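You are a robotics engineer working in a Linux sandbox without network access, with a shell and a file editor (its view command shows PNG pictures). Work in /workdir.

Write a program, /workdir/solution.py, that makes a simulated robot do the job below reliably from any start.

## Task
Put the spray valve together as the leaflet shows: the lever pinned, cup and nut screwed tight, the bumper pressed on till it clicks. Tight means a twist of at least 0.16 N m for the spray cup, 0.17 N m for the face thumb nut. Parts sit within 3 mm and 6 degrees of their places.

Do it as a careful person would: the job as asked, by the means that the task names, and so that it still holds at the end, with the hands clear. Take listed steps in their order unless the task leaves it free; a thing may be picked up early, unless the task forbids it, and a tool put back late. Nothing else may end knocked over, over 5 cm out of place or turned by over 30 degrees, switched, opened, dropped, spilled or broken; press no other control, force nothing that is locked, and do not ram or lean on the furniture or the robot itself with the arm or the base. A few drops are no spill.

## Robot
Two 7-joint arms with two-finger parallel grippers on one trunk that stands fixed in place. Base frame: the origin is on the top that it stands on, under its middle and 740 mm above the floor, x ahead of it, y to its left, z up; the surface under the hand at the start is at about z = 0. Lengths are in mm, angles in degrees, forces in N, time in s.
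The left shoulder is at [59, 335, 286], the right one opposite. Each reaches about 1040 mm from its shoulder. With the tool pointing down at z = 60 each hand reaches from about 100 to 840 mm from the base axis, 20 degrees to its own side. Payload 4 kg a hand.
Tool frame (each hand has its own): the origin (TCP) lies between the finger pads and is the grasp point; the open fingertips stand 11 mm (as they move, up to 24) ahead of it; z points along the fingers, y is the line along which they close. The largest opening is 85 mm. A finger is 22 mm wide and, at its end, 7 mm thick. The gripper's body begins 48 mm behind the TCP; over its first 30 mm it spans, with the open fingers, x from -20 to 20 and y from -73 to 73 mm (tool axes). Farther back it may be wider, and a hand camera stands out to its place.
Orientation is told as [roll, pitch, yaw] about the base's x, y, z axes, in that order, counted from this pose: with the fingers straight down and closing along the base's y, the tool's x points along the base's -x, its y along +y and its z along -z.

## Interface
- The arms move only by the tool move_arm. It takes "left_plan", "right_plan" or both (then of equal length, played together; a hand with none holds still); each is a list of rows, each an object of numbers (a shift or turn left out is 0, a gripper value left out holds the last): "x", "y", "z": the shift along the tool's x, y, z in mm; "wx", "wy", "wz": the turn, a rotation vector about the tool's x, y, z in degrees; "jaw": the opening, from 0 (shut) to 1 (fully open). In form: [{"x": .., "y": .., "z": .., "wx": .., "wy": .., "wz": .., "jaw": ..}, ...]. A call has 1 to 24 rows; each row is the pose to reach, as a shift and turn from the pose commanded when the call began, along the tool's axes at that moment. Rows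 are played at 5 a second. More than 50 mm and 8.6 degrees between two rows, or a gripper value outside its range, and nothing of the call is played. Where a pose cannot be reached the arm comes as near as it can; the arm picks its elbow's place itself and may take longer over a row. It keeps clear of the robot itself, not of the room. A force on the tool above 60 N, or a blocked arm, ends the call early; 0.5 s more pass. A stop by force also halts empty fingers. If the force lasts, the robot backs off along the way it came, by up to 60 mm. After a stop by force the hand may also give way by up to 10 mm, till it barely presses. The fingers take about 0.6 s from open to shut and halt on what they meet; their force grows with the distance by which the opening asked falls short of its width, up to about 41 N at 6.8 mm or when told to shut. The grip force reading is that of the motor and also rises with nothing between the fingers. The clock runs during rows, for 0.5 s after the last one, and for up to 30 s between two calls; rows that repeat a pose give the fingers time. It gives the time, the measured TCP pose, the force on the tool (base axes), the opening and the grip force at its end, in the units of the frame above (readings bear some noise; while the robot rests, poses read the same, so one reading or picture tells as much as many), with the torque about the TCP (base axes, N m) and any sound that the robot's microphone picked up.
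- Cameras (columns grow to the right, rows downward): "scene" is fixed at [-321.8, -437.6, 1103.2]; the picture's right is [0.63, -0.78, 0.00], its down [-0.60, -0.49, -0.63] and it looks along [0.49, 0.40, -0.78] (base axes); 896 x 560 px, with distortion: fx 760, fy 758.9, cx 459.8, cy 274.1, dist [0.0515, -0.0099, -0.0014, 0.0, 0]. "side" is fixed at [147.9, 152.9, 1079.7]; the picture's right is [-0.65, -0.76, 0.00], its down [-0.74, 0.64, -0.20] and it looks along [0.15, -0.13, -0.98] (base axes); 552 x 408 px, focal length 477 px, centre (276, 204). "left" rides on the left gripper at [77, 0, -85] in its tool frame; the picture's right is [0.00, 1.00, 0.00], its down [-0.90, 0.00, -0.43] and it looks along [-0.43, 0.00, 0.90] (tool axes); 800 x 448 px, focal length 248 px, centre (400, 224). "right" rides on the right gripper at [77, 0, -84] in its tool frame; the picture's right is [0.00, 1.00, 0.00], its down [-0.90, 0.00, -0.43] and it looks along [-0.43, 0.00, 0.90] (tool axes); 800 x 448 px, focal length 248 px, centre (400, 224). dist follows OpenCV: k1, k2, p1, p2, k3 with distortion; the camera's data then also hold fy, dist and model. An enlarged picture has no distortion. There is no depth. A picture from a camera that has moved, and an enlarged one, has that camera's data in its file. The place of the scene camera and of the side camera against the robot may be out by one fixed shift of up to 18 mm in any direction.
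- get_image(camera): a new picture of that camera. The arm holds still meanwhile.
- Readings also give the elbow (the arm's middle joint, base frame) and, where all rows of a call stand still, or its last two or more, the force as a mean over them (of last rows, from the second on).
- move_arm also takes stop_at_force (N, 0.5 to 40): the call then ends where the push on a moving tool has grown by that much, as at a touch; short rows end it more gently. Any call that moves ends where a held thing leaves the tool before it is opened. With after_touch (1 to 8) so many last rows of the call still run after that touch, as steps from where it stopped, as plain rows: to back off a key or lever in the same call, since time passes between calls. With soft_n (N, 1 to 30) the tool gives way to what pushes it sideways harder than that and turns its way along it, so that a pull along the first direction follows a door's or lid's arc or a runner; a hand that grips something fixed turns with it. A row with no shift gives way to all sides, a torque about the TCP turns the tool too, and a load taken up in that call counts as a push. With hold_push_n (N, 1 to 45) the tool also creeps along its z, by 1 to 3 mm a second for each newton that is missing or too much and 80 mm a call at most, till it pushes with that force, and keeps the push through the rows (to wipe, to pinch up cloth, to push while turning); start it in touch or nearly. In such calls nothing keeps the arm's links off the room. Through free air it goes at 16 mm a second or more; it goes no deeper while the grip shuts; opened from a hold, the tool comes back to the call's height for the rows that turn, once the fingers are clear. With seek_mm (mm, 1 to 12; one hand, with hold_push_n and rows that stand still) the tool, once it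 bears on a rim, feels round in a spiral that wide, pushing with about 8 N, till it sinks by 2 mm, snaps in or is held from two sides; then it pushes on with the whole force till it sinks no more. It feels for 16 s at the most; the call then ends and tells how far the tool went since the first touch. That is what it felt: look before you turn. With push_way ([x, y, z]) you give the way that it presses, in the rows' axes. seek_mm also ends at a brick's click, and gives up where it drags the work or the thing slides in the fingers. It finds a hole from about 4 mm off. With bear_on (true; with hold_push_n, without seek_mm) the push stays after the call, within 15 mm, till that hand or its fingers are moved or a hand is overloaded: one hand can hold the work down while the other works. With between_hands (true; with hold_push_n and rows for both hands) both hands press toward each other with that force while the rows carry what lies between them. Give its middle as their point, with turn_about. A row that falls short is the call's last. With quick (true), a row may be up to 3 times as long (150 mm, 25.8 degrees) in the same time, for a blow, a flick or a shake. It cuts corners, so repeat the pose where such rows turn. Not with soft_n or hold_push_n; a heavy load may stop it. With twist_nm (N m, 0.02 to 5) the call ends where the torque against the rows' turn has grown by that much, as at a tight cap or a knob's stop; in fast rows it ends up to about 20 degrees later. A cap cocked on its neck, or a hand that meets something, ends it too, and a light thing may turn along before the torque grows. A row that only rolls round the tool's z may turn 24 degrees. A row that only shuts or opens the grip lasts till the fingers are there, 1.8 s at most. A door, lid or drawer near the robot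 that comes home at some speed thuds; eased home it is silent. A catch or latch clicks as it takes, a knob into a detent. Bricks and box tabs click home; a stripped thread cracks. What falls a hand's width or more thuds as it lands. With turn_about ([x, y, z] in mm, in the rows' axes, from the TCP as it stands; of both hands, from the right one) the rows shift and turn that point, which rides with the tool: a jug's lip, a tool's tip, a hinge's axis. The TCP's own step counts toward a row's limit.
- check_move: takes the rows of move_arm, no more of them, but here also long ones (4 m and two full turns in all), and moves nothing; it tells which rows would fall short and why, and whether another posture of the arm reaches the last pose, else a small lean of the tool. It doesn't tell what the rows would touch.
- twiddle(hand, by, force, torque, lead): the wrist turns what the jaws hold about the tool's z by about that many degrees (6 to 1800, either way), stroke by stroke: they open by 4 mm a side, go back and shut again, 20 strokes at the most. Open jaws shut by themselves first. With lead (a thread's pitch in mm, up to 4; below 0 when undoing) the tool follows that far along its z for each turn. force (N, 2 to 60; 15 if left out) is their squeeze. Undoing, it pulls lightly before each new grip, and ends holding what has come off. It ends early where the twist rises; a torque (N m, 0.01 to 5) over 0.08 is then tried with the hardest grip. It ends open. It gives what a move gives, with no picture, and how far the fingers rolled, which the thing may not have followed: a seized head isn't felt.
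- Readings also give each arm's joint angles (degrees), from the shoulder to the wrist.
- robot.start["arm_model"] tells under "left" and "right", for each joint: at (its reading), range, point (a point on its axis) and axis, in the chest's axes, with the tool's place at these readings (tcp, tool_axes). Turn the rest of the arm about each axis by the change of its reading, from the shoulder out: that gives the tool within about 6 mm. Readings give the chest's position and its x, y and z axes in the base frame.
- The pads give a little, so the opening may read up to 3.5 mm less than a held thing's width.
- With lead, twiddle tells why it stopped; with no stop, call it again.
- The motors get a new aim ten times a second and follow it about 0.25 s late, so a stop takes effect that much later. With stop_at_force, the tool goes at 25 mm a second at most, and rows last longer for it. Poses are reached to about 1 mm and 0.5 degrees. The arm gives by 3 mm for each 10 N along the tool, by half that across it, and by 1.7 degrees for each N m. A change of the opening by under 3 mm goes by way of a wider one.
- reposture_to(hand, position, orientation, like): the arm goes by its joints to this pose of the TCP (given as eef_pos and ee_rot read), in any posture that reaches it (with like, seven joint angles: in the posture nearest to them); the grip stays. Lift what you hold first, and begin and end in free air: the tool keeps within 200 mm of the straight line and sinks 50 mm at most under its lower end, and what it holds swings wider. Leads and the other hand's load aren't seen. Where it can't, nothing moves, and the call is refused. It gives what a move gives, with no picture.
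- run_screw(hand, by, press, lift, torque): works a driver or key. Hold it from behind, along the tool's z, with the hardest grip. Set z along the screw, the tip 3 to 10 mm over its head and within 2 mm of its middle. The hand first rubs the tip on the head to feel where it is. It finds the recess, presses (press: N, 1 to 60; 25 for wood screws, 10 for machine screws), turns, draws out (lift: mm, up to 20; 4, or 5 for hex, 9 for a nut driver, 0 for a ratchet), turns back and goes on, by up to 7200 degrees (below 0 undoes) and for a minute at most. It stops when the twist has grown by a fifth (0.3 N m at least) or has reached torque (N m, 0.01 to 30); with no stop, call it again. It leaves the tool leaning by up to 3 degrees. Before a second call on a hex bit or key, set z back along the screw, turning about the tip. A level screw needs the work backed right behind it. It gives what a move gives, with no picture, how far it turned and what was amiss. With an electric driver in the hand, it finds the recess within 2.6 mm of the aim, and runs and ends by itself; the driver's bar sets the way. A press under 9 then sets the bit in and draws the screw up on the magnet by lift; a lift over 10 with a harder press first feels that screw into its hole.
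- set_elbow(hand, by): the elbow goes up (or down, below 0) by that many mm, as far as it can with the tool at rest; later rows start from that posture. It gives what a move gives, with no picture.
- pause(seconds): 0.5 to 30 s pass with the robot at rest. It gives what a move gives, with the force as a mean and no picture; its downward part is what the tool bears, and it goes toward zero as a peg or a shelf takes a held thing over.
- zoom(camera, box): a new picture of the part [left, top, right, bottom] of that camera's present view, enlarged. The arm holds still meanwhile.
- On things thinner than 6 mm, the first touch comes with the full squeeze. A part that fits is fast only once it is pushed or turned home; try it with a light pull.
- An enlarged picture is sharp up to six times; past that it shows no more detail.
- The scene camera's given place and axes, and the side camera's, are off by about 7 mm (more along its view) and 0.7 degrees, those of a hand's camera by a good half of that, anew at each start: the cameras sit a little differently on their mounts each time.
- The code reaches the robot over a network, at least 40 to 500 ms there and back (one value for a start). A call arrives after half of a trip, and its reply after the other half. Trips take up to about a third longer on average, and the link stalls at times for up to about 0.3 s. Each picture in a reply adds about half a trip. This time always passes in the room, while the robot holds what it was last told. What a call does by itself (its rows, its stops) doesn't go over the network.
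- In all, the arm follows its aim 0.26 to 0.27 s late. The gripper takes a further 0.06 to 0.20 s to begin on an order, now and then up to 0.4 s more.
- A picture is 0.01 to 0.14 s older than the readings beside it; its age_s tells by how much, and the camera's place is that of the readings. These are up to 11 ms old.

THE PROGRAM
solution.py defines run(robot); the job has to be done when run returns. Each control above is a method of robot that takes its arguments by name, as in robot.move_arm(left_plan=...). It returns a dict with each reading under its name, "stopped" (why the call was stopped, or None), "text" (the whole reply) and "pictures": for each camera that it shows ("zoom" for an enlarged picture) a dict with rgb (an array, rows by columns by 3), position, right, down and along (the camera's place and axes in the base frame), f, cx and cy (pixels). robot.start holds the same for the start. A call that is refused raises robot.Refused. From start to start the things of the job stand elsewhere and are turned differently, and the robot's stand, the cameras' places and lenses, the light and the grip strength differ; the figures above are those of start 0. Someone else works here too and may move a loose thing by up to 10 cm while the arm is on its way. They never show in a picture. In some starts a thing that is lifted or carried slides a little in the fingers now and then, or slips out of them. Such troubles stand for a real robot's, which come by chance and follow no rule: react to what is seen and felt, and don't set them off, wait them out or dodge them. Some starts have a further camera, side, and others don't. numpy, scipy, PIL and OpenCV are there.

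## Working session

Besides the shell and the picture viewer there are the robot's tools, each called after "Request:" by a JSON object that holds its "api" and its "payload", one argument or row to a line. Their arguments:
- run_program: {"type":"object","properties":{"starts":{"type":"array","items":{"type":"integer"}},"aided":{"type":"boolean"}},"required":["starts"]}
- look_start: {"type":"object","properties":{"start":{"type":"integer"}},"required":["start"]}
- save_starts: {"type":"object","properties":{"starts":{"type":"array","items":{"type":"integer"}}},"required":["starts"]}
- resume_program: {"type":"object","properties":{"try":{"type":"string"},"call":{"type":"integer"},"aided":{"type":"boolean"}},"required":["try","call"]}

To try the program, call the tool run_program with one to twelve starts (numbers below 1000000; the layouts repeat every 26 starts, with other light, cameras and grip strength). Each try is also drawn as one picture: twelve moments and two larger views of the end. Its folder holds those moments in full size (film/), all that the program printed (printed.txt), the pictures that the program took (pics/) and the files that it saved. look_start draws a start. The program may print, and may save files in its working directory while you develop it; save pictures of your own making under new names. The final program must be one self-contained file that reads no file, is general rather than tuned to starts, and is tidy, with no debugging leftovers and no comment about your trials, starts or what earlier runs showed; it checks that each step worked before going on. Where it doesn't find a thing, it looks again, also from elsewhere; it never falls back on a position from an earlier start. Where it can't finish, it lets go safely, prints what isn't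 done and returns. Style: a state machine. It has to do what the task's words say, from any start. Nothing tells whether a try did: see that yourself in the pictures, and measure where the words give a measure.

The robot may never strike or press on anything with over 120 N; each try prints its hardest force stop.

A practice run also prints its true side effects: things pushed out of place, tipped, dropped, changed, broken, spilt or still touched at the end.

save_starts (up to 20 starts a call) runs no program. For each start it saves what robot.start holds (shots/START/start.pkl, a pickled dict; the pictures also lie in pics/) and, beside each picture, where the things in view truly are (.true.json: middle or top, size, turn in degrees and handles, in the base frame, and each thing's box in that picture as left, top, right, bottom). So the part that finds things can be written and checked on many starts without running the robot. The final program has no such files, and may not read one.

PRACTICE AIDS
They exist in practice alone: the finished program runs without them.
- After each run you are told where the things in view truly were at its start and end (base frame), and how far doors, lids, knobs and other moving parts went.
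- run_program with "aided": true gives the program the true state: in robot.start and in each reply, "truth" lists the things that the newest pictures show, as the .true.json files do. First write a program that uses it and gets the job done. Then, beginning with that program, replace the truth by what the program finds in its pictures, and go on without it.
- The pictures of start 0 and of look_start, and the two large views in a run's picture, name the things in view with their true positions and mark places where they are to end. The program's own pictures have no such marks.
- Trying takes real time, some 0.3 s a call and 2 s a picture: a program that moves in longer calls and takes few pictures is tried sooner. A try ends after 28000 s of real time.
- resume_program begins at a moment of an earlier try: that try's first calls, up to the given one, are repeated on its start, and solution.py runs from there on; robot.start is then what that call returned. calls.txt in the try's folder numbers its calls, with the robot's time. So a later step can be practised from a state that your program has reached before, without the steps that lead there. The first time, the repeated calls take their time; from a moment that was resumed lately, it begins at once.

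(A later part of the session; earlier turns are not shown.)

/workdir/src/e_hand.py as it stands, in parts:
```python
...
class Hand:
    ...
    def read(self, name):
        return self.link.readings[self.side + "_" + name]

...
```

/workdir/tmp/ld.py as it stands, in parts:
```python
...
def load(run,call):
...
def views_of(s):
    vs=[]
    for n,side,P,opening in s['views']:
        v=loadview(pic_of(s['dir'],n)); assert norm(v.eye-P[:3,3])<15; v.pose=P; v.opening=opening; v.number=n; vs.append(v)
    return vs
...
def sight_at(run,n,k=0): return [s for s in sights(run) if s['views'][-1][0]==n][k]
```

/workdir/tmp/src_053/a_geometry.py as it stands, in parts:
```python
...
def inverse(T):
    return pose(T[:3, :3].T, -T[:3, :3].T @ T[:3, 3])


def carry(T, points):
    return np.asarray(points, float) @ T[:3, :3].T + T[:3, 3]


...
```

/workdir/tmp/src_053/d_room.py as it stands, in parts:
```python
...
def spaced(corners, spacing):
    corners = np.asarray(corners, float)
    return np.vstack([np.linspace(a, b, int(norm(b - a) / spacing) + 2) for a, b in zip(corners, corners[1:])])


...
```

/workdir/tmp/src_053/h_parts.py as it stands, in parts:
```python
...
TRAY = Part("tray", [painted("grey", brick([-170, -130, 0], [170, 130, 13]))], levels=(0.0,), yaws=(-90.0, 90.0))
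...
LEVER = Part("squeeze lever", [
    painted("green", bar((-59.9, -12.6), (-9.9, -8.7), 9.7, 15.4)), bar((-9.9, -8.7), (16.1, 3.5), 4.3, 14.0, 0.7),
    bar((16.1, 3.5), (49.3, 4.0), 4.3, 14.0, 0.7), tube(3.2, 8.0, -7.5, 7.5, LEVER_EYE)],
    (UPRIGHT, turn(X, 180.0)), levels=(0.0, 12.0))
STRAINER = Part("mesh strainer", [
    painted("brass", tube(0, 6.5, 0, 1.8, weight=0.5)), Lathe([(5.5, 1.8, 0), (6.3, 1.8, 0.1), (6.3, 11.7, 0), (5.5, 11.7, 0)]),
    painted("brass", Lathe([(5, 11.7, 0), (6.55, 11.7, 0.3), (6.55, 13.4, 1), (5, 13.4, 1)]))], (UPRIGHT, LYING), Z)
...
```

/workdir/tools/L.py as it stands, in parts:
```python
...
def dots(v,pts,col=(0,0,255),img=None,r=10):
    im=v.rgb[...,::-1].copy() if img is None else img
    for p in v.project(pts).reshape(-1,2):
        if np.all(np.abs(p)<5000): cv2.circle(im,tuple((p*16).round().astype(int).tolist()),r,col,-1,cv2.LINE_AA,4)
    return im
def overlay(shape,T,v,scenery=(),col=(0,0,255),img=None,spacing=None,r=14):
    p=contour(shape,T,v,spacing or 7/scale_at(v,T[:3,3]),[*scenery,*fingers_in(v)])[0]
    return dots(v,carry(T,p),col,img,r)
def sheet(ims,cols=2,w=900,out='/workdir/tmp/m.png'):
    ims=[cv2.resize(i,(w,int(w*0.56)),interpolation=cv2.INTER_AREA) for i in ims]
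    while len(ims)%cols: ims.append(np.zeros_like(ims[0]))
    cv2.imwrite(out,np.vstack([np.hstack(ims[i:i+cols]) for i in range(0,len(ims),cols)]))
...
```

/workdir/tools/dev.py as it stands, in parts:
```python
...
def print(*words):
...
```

```bash
cd /workdir; tools/mk.sh; sed -n '/^TRAY = /,/^LEAFLET/p;/^def tray_/,/^$/p' src/h_parts.py | head -20; cd tmp; cat > t1.py <<'E'
exec(open('ld.py').read())
s=sight_at('057_start20',201,0); vs=views_of(s)
job=load('057_start20',201)
T=[T for p,T in job.bench.fixtures if p is TRAY and T[1,3]>0][0]; print(carry(inverse(T),s['pose'][:3,3]))
ims=[]
for v in vs:
    im=overlay(STRAINER.shape,s['pose'],v)
    for z,inset,col in ((14,0,(255,0,0)),(14,4,(0,255,0)),(4,4,(0,255,255))):
        a,b=170-inset,130-inset
        im=dots(v,carry(T,spaced([(-a,-b,z),(a,-b,z),(a,b,z),(-a,b,z),(-a,-b,z)],1.0)),col,im,14)
    ims.append(im)
s=sight_at('057_start19',226,0); vs=views_of(s)
sheet(ims+[overlay(LEVER.shape,s['pose'],v) for v in vs])
E
python t1.py; python - <<'E'
import glob,json,numpy as np
# how near the rims do small parts stand in the known layouts?
import re
for f in sorted(glob.glob('/workdir/shots/*/pics/000_side.true.json')+glob.glob('/workdir/shots/*/pics/000_scene.true.json'))[:2]: print(f, open(f).read()[:300])
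E
```

```text
TRAY = Part("tray", [painted("grey", brick([-170, -130, 0], [170, 130, 13]))], levels=(0.0,), yaws=(-90.0, 90.0))
BODY = Part("valve body", [
    brick([-74.1, -59.3, 0], [74.1, 59.3, PLATE_TOP]),
    painted("black", Lathe([(0, 28, 0), (14.8, 28, 0.3), (14.8, 115, 0), (0, 115, 0)])),
    brick([-14.5, -14.5, 115], [1, 14.5, 147], weight=0.2), brick([-14.5, -14.5, 147], [14.5, 14.5, 156.5], weight=0.2),
    Lathe([(9, 156, 0), (13.4, 156, 0), (13.4, 168, 0.5), (9, 168, 0)], weight=0.5),
    painted("brass", Lathe([(7.1, 166, 0), (10.9, 166, 0), (10.9, 168, 1), (10.9, 179.3, 1.5), (7.1, 179.7, 1.5)], weight=1.5)),
    Lathe([(7.2, 2, 0), (14.9, 2, 0), (14.9, 25.3, 1), (7.2, 25.7, 1)], shift(z=BORE[2]) @ ALONG_X),
    *(tube(3.8, 7.7, y, y + 3.6, shift(*HINGE) @ ALONG_Y) for y in (-12.3, 8.7)),
    *(brick([14, y, 151.8], [32, y + 3.6, 164.2], weight=0.6) for y in (-12.3, 8.7))], levels=(0.0,))
RING = Part("hold-open ring", [Hoop(38.9, 2.5)], round_about=Z, levels=(0.0, 12.0))
CARTRIDGE = Part("valve cartridge", [
    Lathe([(0, -18, 0), (3.8, -18, 0.5), (4.5, -17.3, 0), (4.5, -12, 0), (0, -12, 0)], ALONG_X, 0.6),
    painted("brass", Prism(polygon(6, 18.0), -12, -4, ALONG_X @ turn(Z, 30.0))),
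    painted("brass", Lathe([(0, -4, 0), (6.9, -4, 0.5), (6.9, 7.8, 0.7), (6.9, 9.7, 0.7), (6.9, 17, 0), (5.9, 18, 1),
                            (0, 18, 0)], ALONG_X))], round_about=X, levels=(0.0, 10.0))
PIN = Part("pivot pin", [
    painted("black", Prism(polygon(8, 15.5), -23.7, -6, ALONG_X)),
    Lathe([(0, -6, 0), (3, -6, 0.5), (3, 21, 0), (1.85, 24.1, 1), (0, 24.1, 0)], ALONG_X)], round_about=X, levels=(0.0, 10.0))
LEVER = Part("squeeze lever", [
[-156.5  117.1    4.2]
/workdir/shots/0/pics/000_scene.true.json {"time_s": 0.0, "things": [{"name": "spray valve body", "centre": [421.0, 144.0, 90.0], "size": [150.0, 120.0, 180.0], "yaw": 163.0, "tilt": 0, "foot_top_z": [0.0, 180.0], "box": [417, 176, 519, 285]}, {"name": "hold-open ring", "centre": [414.0, 519.0, 15.0], "size": [84.0, 84.0, 5.0], "yaw": -91.0
/workdir/shots/0/pics/000_side.true.json {"time_s": 0.0, "things": [{"name": "spray valve body", "centre": [421.0, 144.0, 90.0], "size": [150.0, 120.0, 180.0], "yaw": 163.0, "tilt": 0, "foot_top_z": [0.0, 180.0], "box": [165, 168, 238, 248]}, {"name": "hold-open ring", "centre": [414.0, 519.0, 15.0], "size": [84.0, 84.0, 5.0], "yaw": -91.0
```

View /workdir/tmp/m.png

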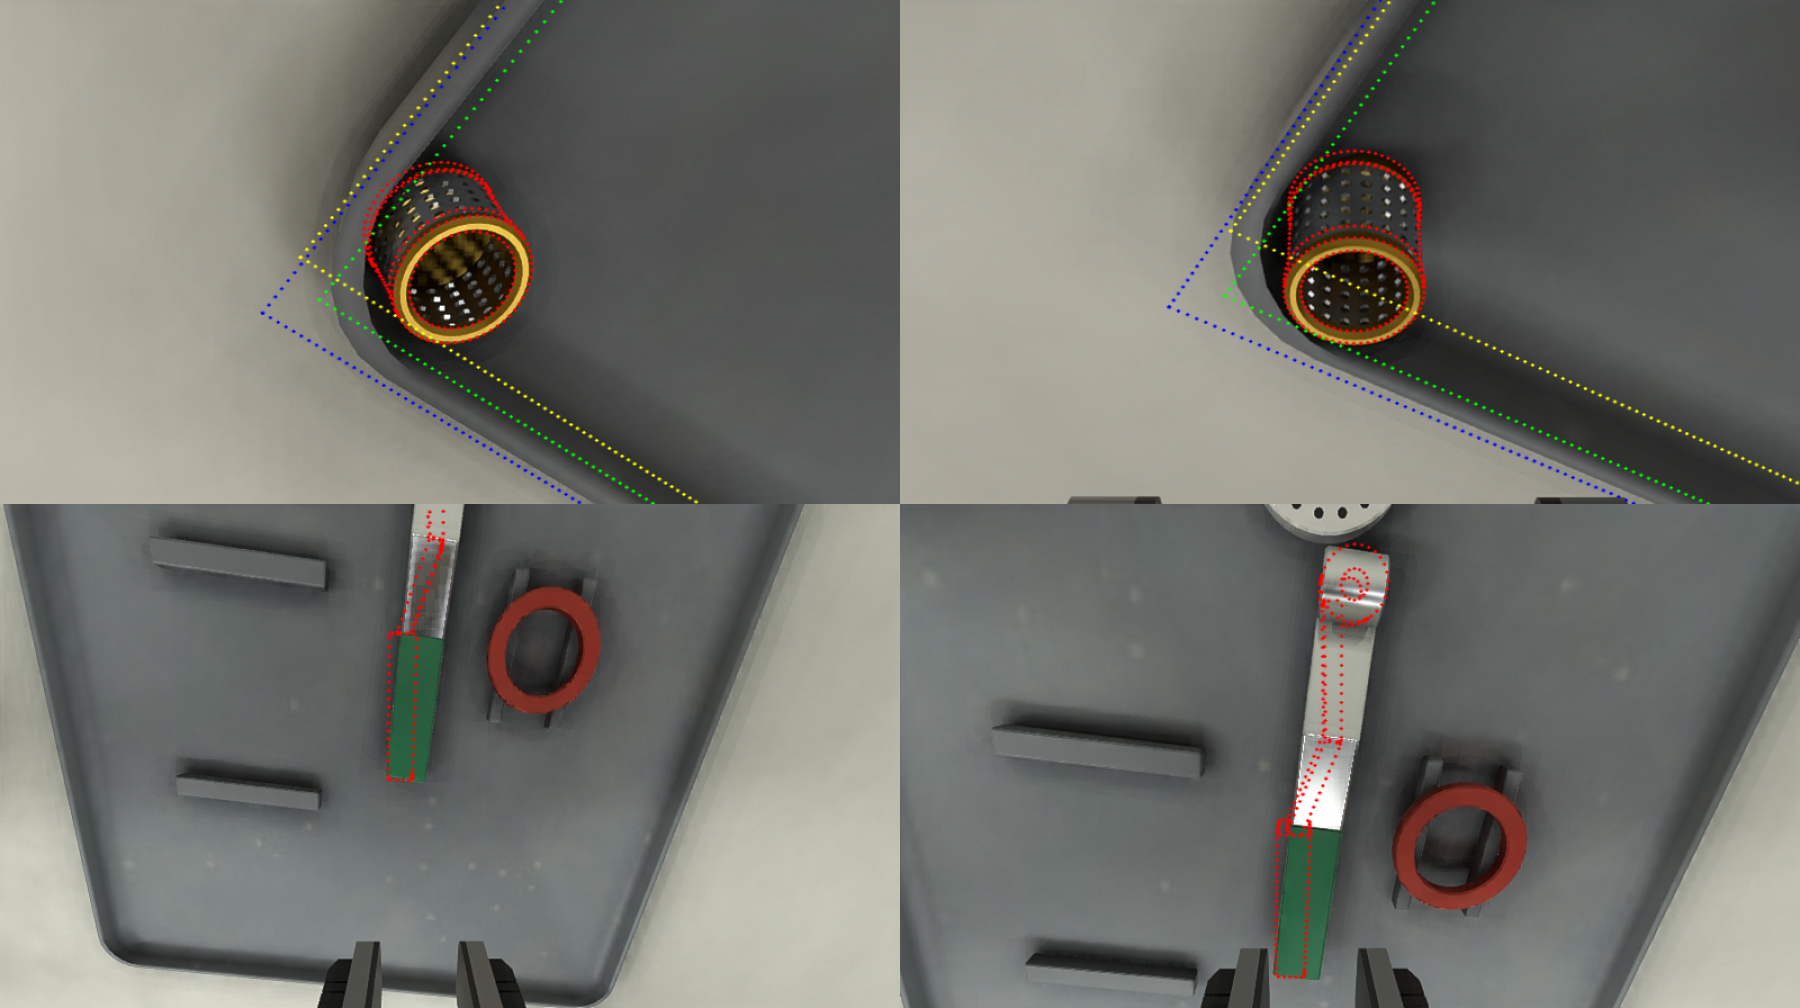

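```bash
cd /workdir; wc -l src/*.py; cat src/h_parts.py src/j_grips.py
```

```text
   127 src/a_geometry.py
    79 src/b_kinematics.py
    92 src/c_camera.py
   119 src/d_room.py
   384 src/e_hand.py
   155 src/f_shapes.py
   175 src/g_fitting.py
   100 src/h_parts.py
   205 src/i_finding.py
   126 src/j_grips.py
   242 src/k_bench.py
   171 src/l_fetching.py
    72 src/m_places.py
   562 src/n_job.py
  2609 total


# ------------------------------------------------------------------- parts

class Part:
    """A thing to be found. rests: the ways it can lie, as turns of its frame; the first is the usual one."""

    def __init__(self, name, shape, rests=(np.eye(4),), round_about=None, levels=(0.0, 4.0), yaws=(-180.0, 180.0), grain=0.25):
        self.name, self.shape, self.round_about, self.levels, self.yaws = name, shape, round_about, levels, yaws
        self.outlines = [carry(piece.pose, piece.skin()) for piece in shape]
        self.skin, self.hulls = np.vstack(self.outlines), self.outlines
        self.low, self.high = self.skin.min(0), self.skin.max(0)
        self.middle = (self.low + self.high) / 2
        self.radius = float(np.linalg.norm(self.skin - self.middle, axis=1).max())
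        self.grain = np.clip(self.radius / 110.0, grain, 0.6)
        self.rests = [raised(R, -self.foot(R)) for R in rests]

    def foot(self, T):
        return float(carry(T, self.skin)[:, 2].min())

    def centre(self, T):
        return carry(T, self.middle)

    def has_yaw(self, T):
        """Whether turning it about the vertical changes its look."""
        return self.round_about is None or abs(T[2, :3] @ self.round_about) < 0.9

    def resting(self, up):
        """The part on the table at the origin, with a direction of its own frame turned up."""
        R = swing(up, Z)
        return shift(*-self.centre(R)[:2], -self.foot(R)) @ R

    def reversed(self, T):
        return T @ about(shift(*self.middle), UPSIDE_DOWN)

    def solids(self, T):
        if self.round_about is Z:
            return [post(T, outline[:, 0].max(), outline[:, 2].min(), outline[:, 2].max()) for outline in self.outlines]
        return [block(T, outline.min(0), outline.max(0)) for outline in self.outlines]


def bar(a, b, width, height, weight=1.0):
    a, b = np.array(a), np.array(b)
    aside = unit(b - a)[::-1] * [-1, 1] * width / 2
    return Prism([a - aside, b - aside, b + aside, a + aside], -height / 2, height / 2, weight=weight)


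def sheet_lines(*lines):
    return Wire([carry(shift(z=5.0) @ turn(Y, 30.0), [(0, a, b), (0, c, d)]) for a, b, c, d in lines])


HINGE, BORE = np.array([38.0, 0.0, 158.0]), np.array([26.0, 0.0, 130.6])
PLATE_TOP, SPIGOT_TOP = 18.5, 179.8
LEVER_EYE = shift(52.4, 9.2)
UPRIGHT, UPSIDE_DOWN, LYING = np.eye(4), turn(Y, 180.0), turn(Y, 90.0)

LEAFLET = Part("leaflet", [sheet_lines(
    (-210, -1, 210, -1), (-200, 5, 200, 5), (-200, 94, 200, 94), *((y, 5, y, 94) for y in (-200, -41, 120, 200)),
    (-163, 10, -77, 10), (-163, 81, -77, 81), (-163, 10, -163, 81), (-77, 10, -77, 81))], levels=(4.0,), yaws=(-12.0, 12.0))
LEAFLET.hulls = [np.array([(x, y, z) for x, z in ((0, 0), (155, 270)) for y in (-210, 210)])]
TRAY = Part("tray", [painted("grey", brick([-170, -130, 0], [170, 130, 13]))], levels=(0.0,), yaws=(-90.0, 90.0))
BODY = Part("valve body", [
    brick([-74.1, -59.3, 0], [74.1, 59.3, PLATE_TOP]),
    painted("black", Lathe([(0, 28, 0), (14.8, 28, 0.3), (14.8, 115, 0), (0, 115, 0)])),
    brick([-14.5, -14.5, 115], [1, 14.5, 147], weight=0.2), brick([-14.5, -14.5, 147], [14.5, 14.5, 156.5], weight=0.2),
    Lathe([(9, 156, 0), (13.4, 156, 0), (13.4, 168, 0.5), (9, 168, 0)], weight=0.5),
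    painted("brass", Lathe([(7.1, 166, 0), (10.9, 166, 0), (10.9, 168, 1), (10.9, 179.3, 1.5), (7.1, 179.7, 1.5)], weight=1.5)),
    Lathe([(7.2, 2, 0), (14.9, 2, 0), (14.9, 25.3, 1), (7.2, 25.7, 1)], shift(z=BORE[2]) @ ALONG_X),
    *(tube(3.8, 7.7, y, y + 3.6, shift(*HINGE) @ ALONG_Y) for y in (-12.3, 8.7)),
    *(brick([14, y, 151.8], [32, y + 3.6, 164.2], weight=0.6) for y in (-12.3, 8.7))], levels=(0.0,))
RING = Part("hold-open ring", [Hoop(38.9, 2.5)], round_about=Z, levels=(0.0, 12.0))
CARTRIDGE = Part("valve cartridge", [
    Lathe([(0, -18, 0), (3.8, -18, 0.5), (4.5, -17.3, 0), (4.5, -12, 0), (0, -12, 0)], ALONG_X, 0.6),
    painted("brass", Prism(polygon(6, 18.0), -12, -4, ALONG_X @ turn(Z, 30.0))),
    painted("brass", Lathe([(0, -4, 0), (6.9, -4, 0.5), (6.9, 7.8, 0.7), (6.9, 9.7, 0.7), (6.9, 17, 0), (5.9, 18, 1),
                            (0, 18, 0)], ALONG_X))], round_about=X, levels=(0.0, 10.0))
PIN = Part("pivot pin", [
    painted("black", Prism(polygon(8, 15.5), -23.7, -6, ALONG_X)),
    Lathe([(0, -6, 0), (3, -6, 0.5), (3, 21, 0), (1.85, 24.1, 1), (0, 24.1, 0)], ALONG_X)], round_about=X, levels=(0.0, 10.0))
LEVER = Part("squeeze lever", [
    painted("green", bar((-59.9, -12.6), (-9.9, -8.7), 9.7, 15.4)), bar((-9.9, -8.7), (16.1, 3.5), 4.3, 14.0, 0.7),
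    bar((16.1, 3.5), (49.3, 4.0), 4.3, 14.0, 0.7), tube(3.2, 8.0, -7.5, 7.5, LEVER_EYE)],
    (UPRIGHT, turn(X, 180.0)), levels=(0.0, 12.0))
STRAINER = Part("mesh strainer", [
    painted("brass", tube(0, 6.5, 0, 1.8, weight=0.5)), Lathe([(5.5, 1.8, 0), (6.3, 1.8, 0.1), (6.3, 11.7, 0), (5.5, 11.7, 0)]),
    painted("brass", Lathe([(5, 11.7, 0), (6.55, 11.7, 0.3), (6.55, 13.4, 1), (5, 13.4, 1)]))], (UPRIGHT, LYING), Z)
RESTRICTOR = Part("flow restrictor", [painted("orange", tube(1.5, 6.4, 0, 9.6))], (UPRIGHT, LYING), Z)
CUP = Part("spray cup", [
    Lathe([(11.5, 0, 0.5), (15, 0, 0.5), (15, 12.4, 0), (26.85, 12.4, 0.5), (26.85, 15.3, 1), (24, 15.3, 0), (24, 27.5, 1),
           (21.15, 27.5, 1), (21.15, 18.6, 0.4), (0, 18.6, 0), (0, 12, 0), (11.5, 12, 0)]),
    painted("brass", Lathe([(0, 18.6, 0), (2.9, 18.6, 0), (2.9, 44.9, 1), (2.1, 45.7, 1), (0, 45.7, 0)]))],
    (UPRIGHT, turn(Y, 103.0), turn(Y, 140.0)), Z)
GASKET = Part("face gasket", [painted("red", tube(14, 19.95, 0, 5.3))], round_about=Z, levels=(0.0, 12.0))
FACE = Part("spray face", [painted("white", Lathe([(3.4, 0, 1), (19.85, 0, 0.5), (19.85, 11.2, 1), (3.4, 11.2, 2.5)]))],
            (UPRIGHT, LYING), Z)
NUT = Part("face thumb nut", [painted("brass", Lathe([(3.3, 0, 1), (8, 0, 0.5), (8, 5.1, 0), (12, 5.1, 1), (12, 16, 1),
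                                                      (3.3, 16, 1)]))], (UPRIGHT, LYING, turn(Y, 52.0), UPSIDE_DOWN), Z)
BUMPER = Part("rubber bumper", [painted("green", tube(24.2, 28.4, 0, 22.0))], (UPRIGHT, LYING), Z, grain=0.6)
# The tops of these parts are dark on one circle and bright on another; their bottoms are bright on both.
MARKS = {FACE: (16.3, 12.0), STRAINER: (4.2, 5.7)}


# ------------------------------------------------------------------- grips
# A grip is (penalty, the part's pose, the tool's pose in the part's frame, the opening to come with).

WIDTHS = {BODY: 29.9, RING: 6.5, CARTRIDGE: 21.0, PIN: 15.6, LEVER: 9.9, STRAINER: 13.2, RESTRICTOR: 12.8, CUP: 53.3,
          GASKET: 38.8, FACE: 39.5, NUT: 24.3, BUMPER: 58.7}
# Where the fingertips stand above the foot of a round part, and how much higher they may.
TIP_HEIGHTS = {STRAINER: (7.5, 1.5), RESTRICTOR: (4.5, 1.0), CUP: (8.0, 2.5), GASKET: (2.7, 0.0), FACE: (6.0, 1.0),
               NUT: (6.5, 4.0), BUMPER: (7.0, 6.0)}
# From where to where along its axis a round part is widest.
WAISTS = {STRAINER: (0.0, 13.4), RESTRICTOR: (0.0, 9.6), CUP: (12.4, 15.3), GASKET: (0.0, 5.3), FACE: (0.0, 11.2),
          NUT: (5.1, 16.0), BUMPER: (0.0, 22.0)}
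# What a part lies on in its tray, as corners of blocks round its middle.
CRADLES = {RING: [([-48, y - 3.5, 0], [48, y + 3.5, 12]) for y in (-18, 18)],
           GASKET: [([-27, y - 3, 0], [27, y + 3, 12]) for y in (-12, 12)],
           LEVER: [([x - 4, -30, 0], [x + 4, 30, 12]) for x in (-42, 38)],
           PIN: [([-30, -13, 0], [20, 13, 18])], CARTRIDGE: [([-8, -11, 0], [14, 11, 20])]}


def tip(part, x=0.0):
    """A point of the fingers' front edge while they hold a part."""
    return np.array([x, 0.0, tip_reach(WIDTHS[part])])


def ring_grip(lean):
    """The fingers on either side of the ring's wire, leaning along it."""
    return reaching(pointing(180.0, lean), tip(RING, -11.0), [0.0, 38.9, -8.3])


def end_grips(part, *rows):
    """Grips on a long part's back end; the rows give the penalty, the lean and the place of the fingers' rear corner."""
    return [(penalty, reaching(pointing(0.0, lean), tip(part, -11.0), [x, 0.0, z])) for penalty, lean, x, z in rows]


# The pin and the cartridge are taken clear of the posts of their cradles, or of the table.
CARTRIDGE_GRIPS = end_grips(CARTRIDGE, (0, 35, -22.3, -12.3), (40, 28, -25.0, -11.3), (30, 45, -16.5, -11.0),
                            (70, 35, -17.0, -6.8), (70, 45, -13.5, -6.8))
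PIN_GRIPS = end_grips(PIN, (0, 0, -18.5, -5.5), (20, -10, -18.5, -2.5), (45, -20, -18.5, 1.0))
LEVER_GRIPS = [turn(X, 90.0 - 90.0 * side) @ reaching(pointing(4.5 * side), tip(LEVER), [-37.5, -10.8 * side, -6.0])
               for side in (1, -1)]
BODY_GRIPS = [placed(pointing(camera), 140.0 * Z) for camera in (0.0, 180.0)]


def leaned(part, grip, lean):
    """An upright grip with the tool leaning about the line along which the fingers close; they reach as low as before."""
    return grip @ shift(x=11.0 * lean / 45.0) @ about(shift(*tip(part, -11.0 * np.sign(lean))), turn(Y, lean))


def upright_grips(part, T, leans):
    """Grips on a round part that stands or leans, with the fingers level; a small one may sit off the middle of the pads."""
    (height, spare), width = TIP_HEIGHTS[part], WIDTHS[part]
    asides = (0.0, -4.0, 4.0, -8.0, 8.0) if width < 20.0 else (0.0, -3.0, 3.0)
    grips = [(15.0 * lift + 8.0 * abs(aside) + 3.0 * abs(lean),
              leaned(part, reaching(pointing(0.0), tip(part, aside), (height + lift - min(abs(lean) / 10.0, height - 2.3)) * Z), lean))
             for lift in np.unique([0.0, spare]) for lean in leans for aside in (asides if abs(lean) < 10.0 else (0.0,))]
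    places = [place for place in (T @ turn(Z, yaw) for yaw in range(0, 360, 10)) if place[2, 2] > 0.5 and abs(place[2, 1]) < 0.2]
    return [(penalty + extra, place, grip, width + gap)
            for place in places for penalty, grip in grips for gap, extra in ((16.0, 0.0), (7.0, 30.0))]


def fallen_grips(part, T, lowest):
    """Grips on a round part that has fallen over; the fingers stay above a height on its axis."""
    waist, tilt = np.linspace(*WAISTS[part], 15)[:, None] * Z, np.degrees(np.arccos(np.clip(T[2, 2], -1.0, 1.0)))
    if tilt < 25.0:
        return []
    grips = []
    for slant, camera, depth, aside in itertools.product(range(45, 181, 15), (0.0, 180.0), (6.0, 3.0, 0.0, -3.0), range(-15, 16, 3)):
        grip = reaching(pointing(180.0, slant) @ turn(Z, camera), tip(part, aside) - depth * Z, waist.mean(0))
        x, _, z = (carry(inverse(grip), waist) - tip(part)).T
        cover = np.mean((np.abs(x) < 10.5) & (z < -0.5))
        clear = carry(grip, [tip(part, -11.0), tip(part, 11.0)])[:, 2].min() >= lowest
        if clear and cover > 0.3 and abs(slant - tilt) < 50.0:
            grips.append((0.5 * abs(slant - tilt) + 60.0 * (1.0 - cover) + 0.1 * camera + 3.0 * (6.0 - depth) + abs(aside), grip))
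    yaws = range(0, 360, 30) if tilt > 170.0 else (bearing(T[2, :3]),)
    return [(penalty, T @ turn(Z, yaw), grip, WIDTHS[part] + 12.0) for yaw in yaws for penalty, grip in grips]


def lying_grips(part, T, grips, lifts):
    """Grips on a long part, also a little higher up and with the fingers less open."""
    up = np.sign(T[2, 2])
    return [(penalty + 15.0 * lift + extra, T, raised(grip, up * lift), WIDTHS[part] + gap)
            for penalty, grip in grips for lift in lifts for gap, extra in ((13.0, 0.0), (7.0, 30.0))]


def ring_grips(T, leans):
    return [(15.0 * lift + lean - 45.0, T @ turn(Z, yaw), raised(grip, lift), WIDTHS[RING] + 7.5) for yaw in range(0, 360, 10)
            for lean in leans for grip in (ring_grip(lean), mirrored(ring_grip(lean))) for lift in (0.0, 2.0, 4.5, 7.0)]


def working_grips(part, T):
    """The grips with which a part that lies so can be put straight into its place."""
    if part is BODY:
        return [(0.0, T, grip, WIDTHS[part] + 25.0) for grip in BODY_GRIPS]
    if part is LEVER:
        return lying_grips(part, T, [(-5.0 * lean, leaned(part, LEVER_GRIPS[int(T[2, 2] < 0)], lean)) for lean in (0.0, -5.0, -10.0)],
                           (0.0, 2.0, 4.0))
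    if part.round_about is X:
        return lying_grips(part, T, PIN_GRIPS if part is PIN else CARTRIDGE_GRIPS, (0.0, 1.5, 3.0))
    if part is RING:
        return ring_grips(T, (45.0,))
    return upright_grips(part, T, (0.0, -7.0, 7.0)) + fallen_grips(part, T, TIP_HEIGHTS[part][0])


def moving_grips(part, T):
    """Further grips, which will do for moving a part to a better place."""
    leans = (0.0, -15.0, 15.0, -30.0, 30.0, -45.0, 45.0)
    if part is RING:
        return ring_grips(T, (45.0, 55.0, 65.0))
    if part in TIP_HEIGHTS:
        return upright_grips(part, T, leans) + fallen_grips(part, T, -4.0)
    if part is LEVER or part.round_about is X:
        grip = LEVER_GRIPS[int(T[2, 2] < 0)] if part is LEVER else reaching(pointing(0.0), tip(part), [-7.5, 0.0, -5.5])
        grips = [(2.0 * abs(lean), leaned(part, grip @ turn(Z, by), lean)) for by in (0.0, 180.0) for lean in leans[:5]
                 if part is not PIN or lean * (90.0 - by) <= 0.0]
        return lying_grips(part, T, grips, (0.0, 1.5))
    return working_grips(part, T)


def rest_for(part, grip):
    """How a part that is held so is best set down; a round one as near to upright as the tool allows."""
    back = -grip[:3, 2]
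    if part.round_about is not Z:
        return part.resting(np.sign(back[2]) * Z)
    ups = [R[2, 2] * Z + abs(R[2, 0]) * unit(back * [1, 1, 0]) for R in part.rests] + [-Z] * (part in MARKS)
    return part.resting(max(ups, key=lambda up: up[2] + 9.0 * min(up @ back - 0.6, 0.0)))
```

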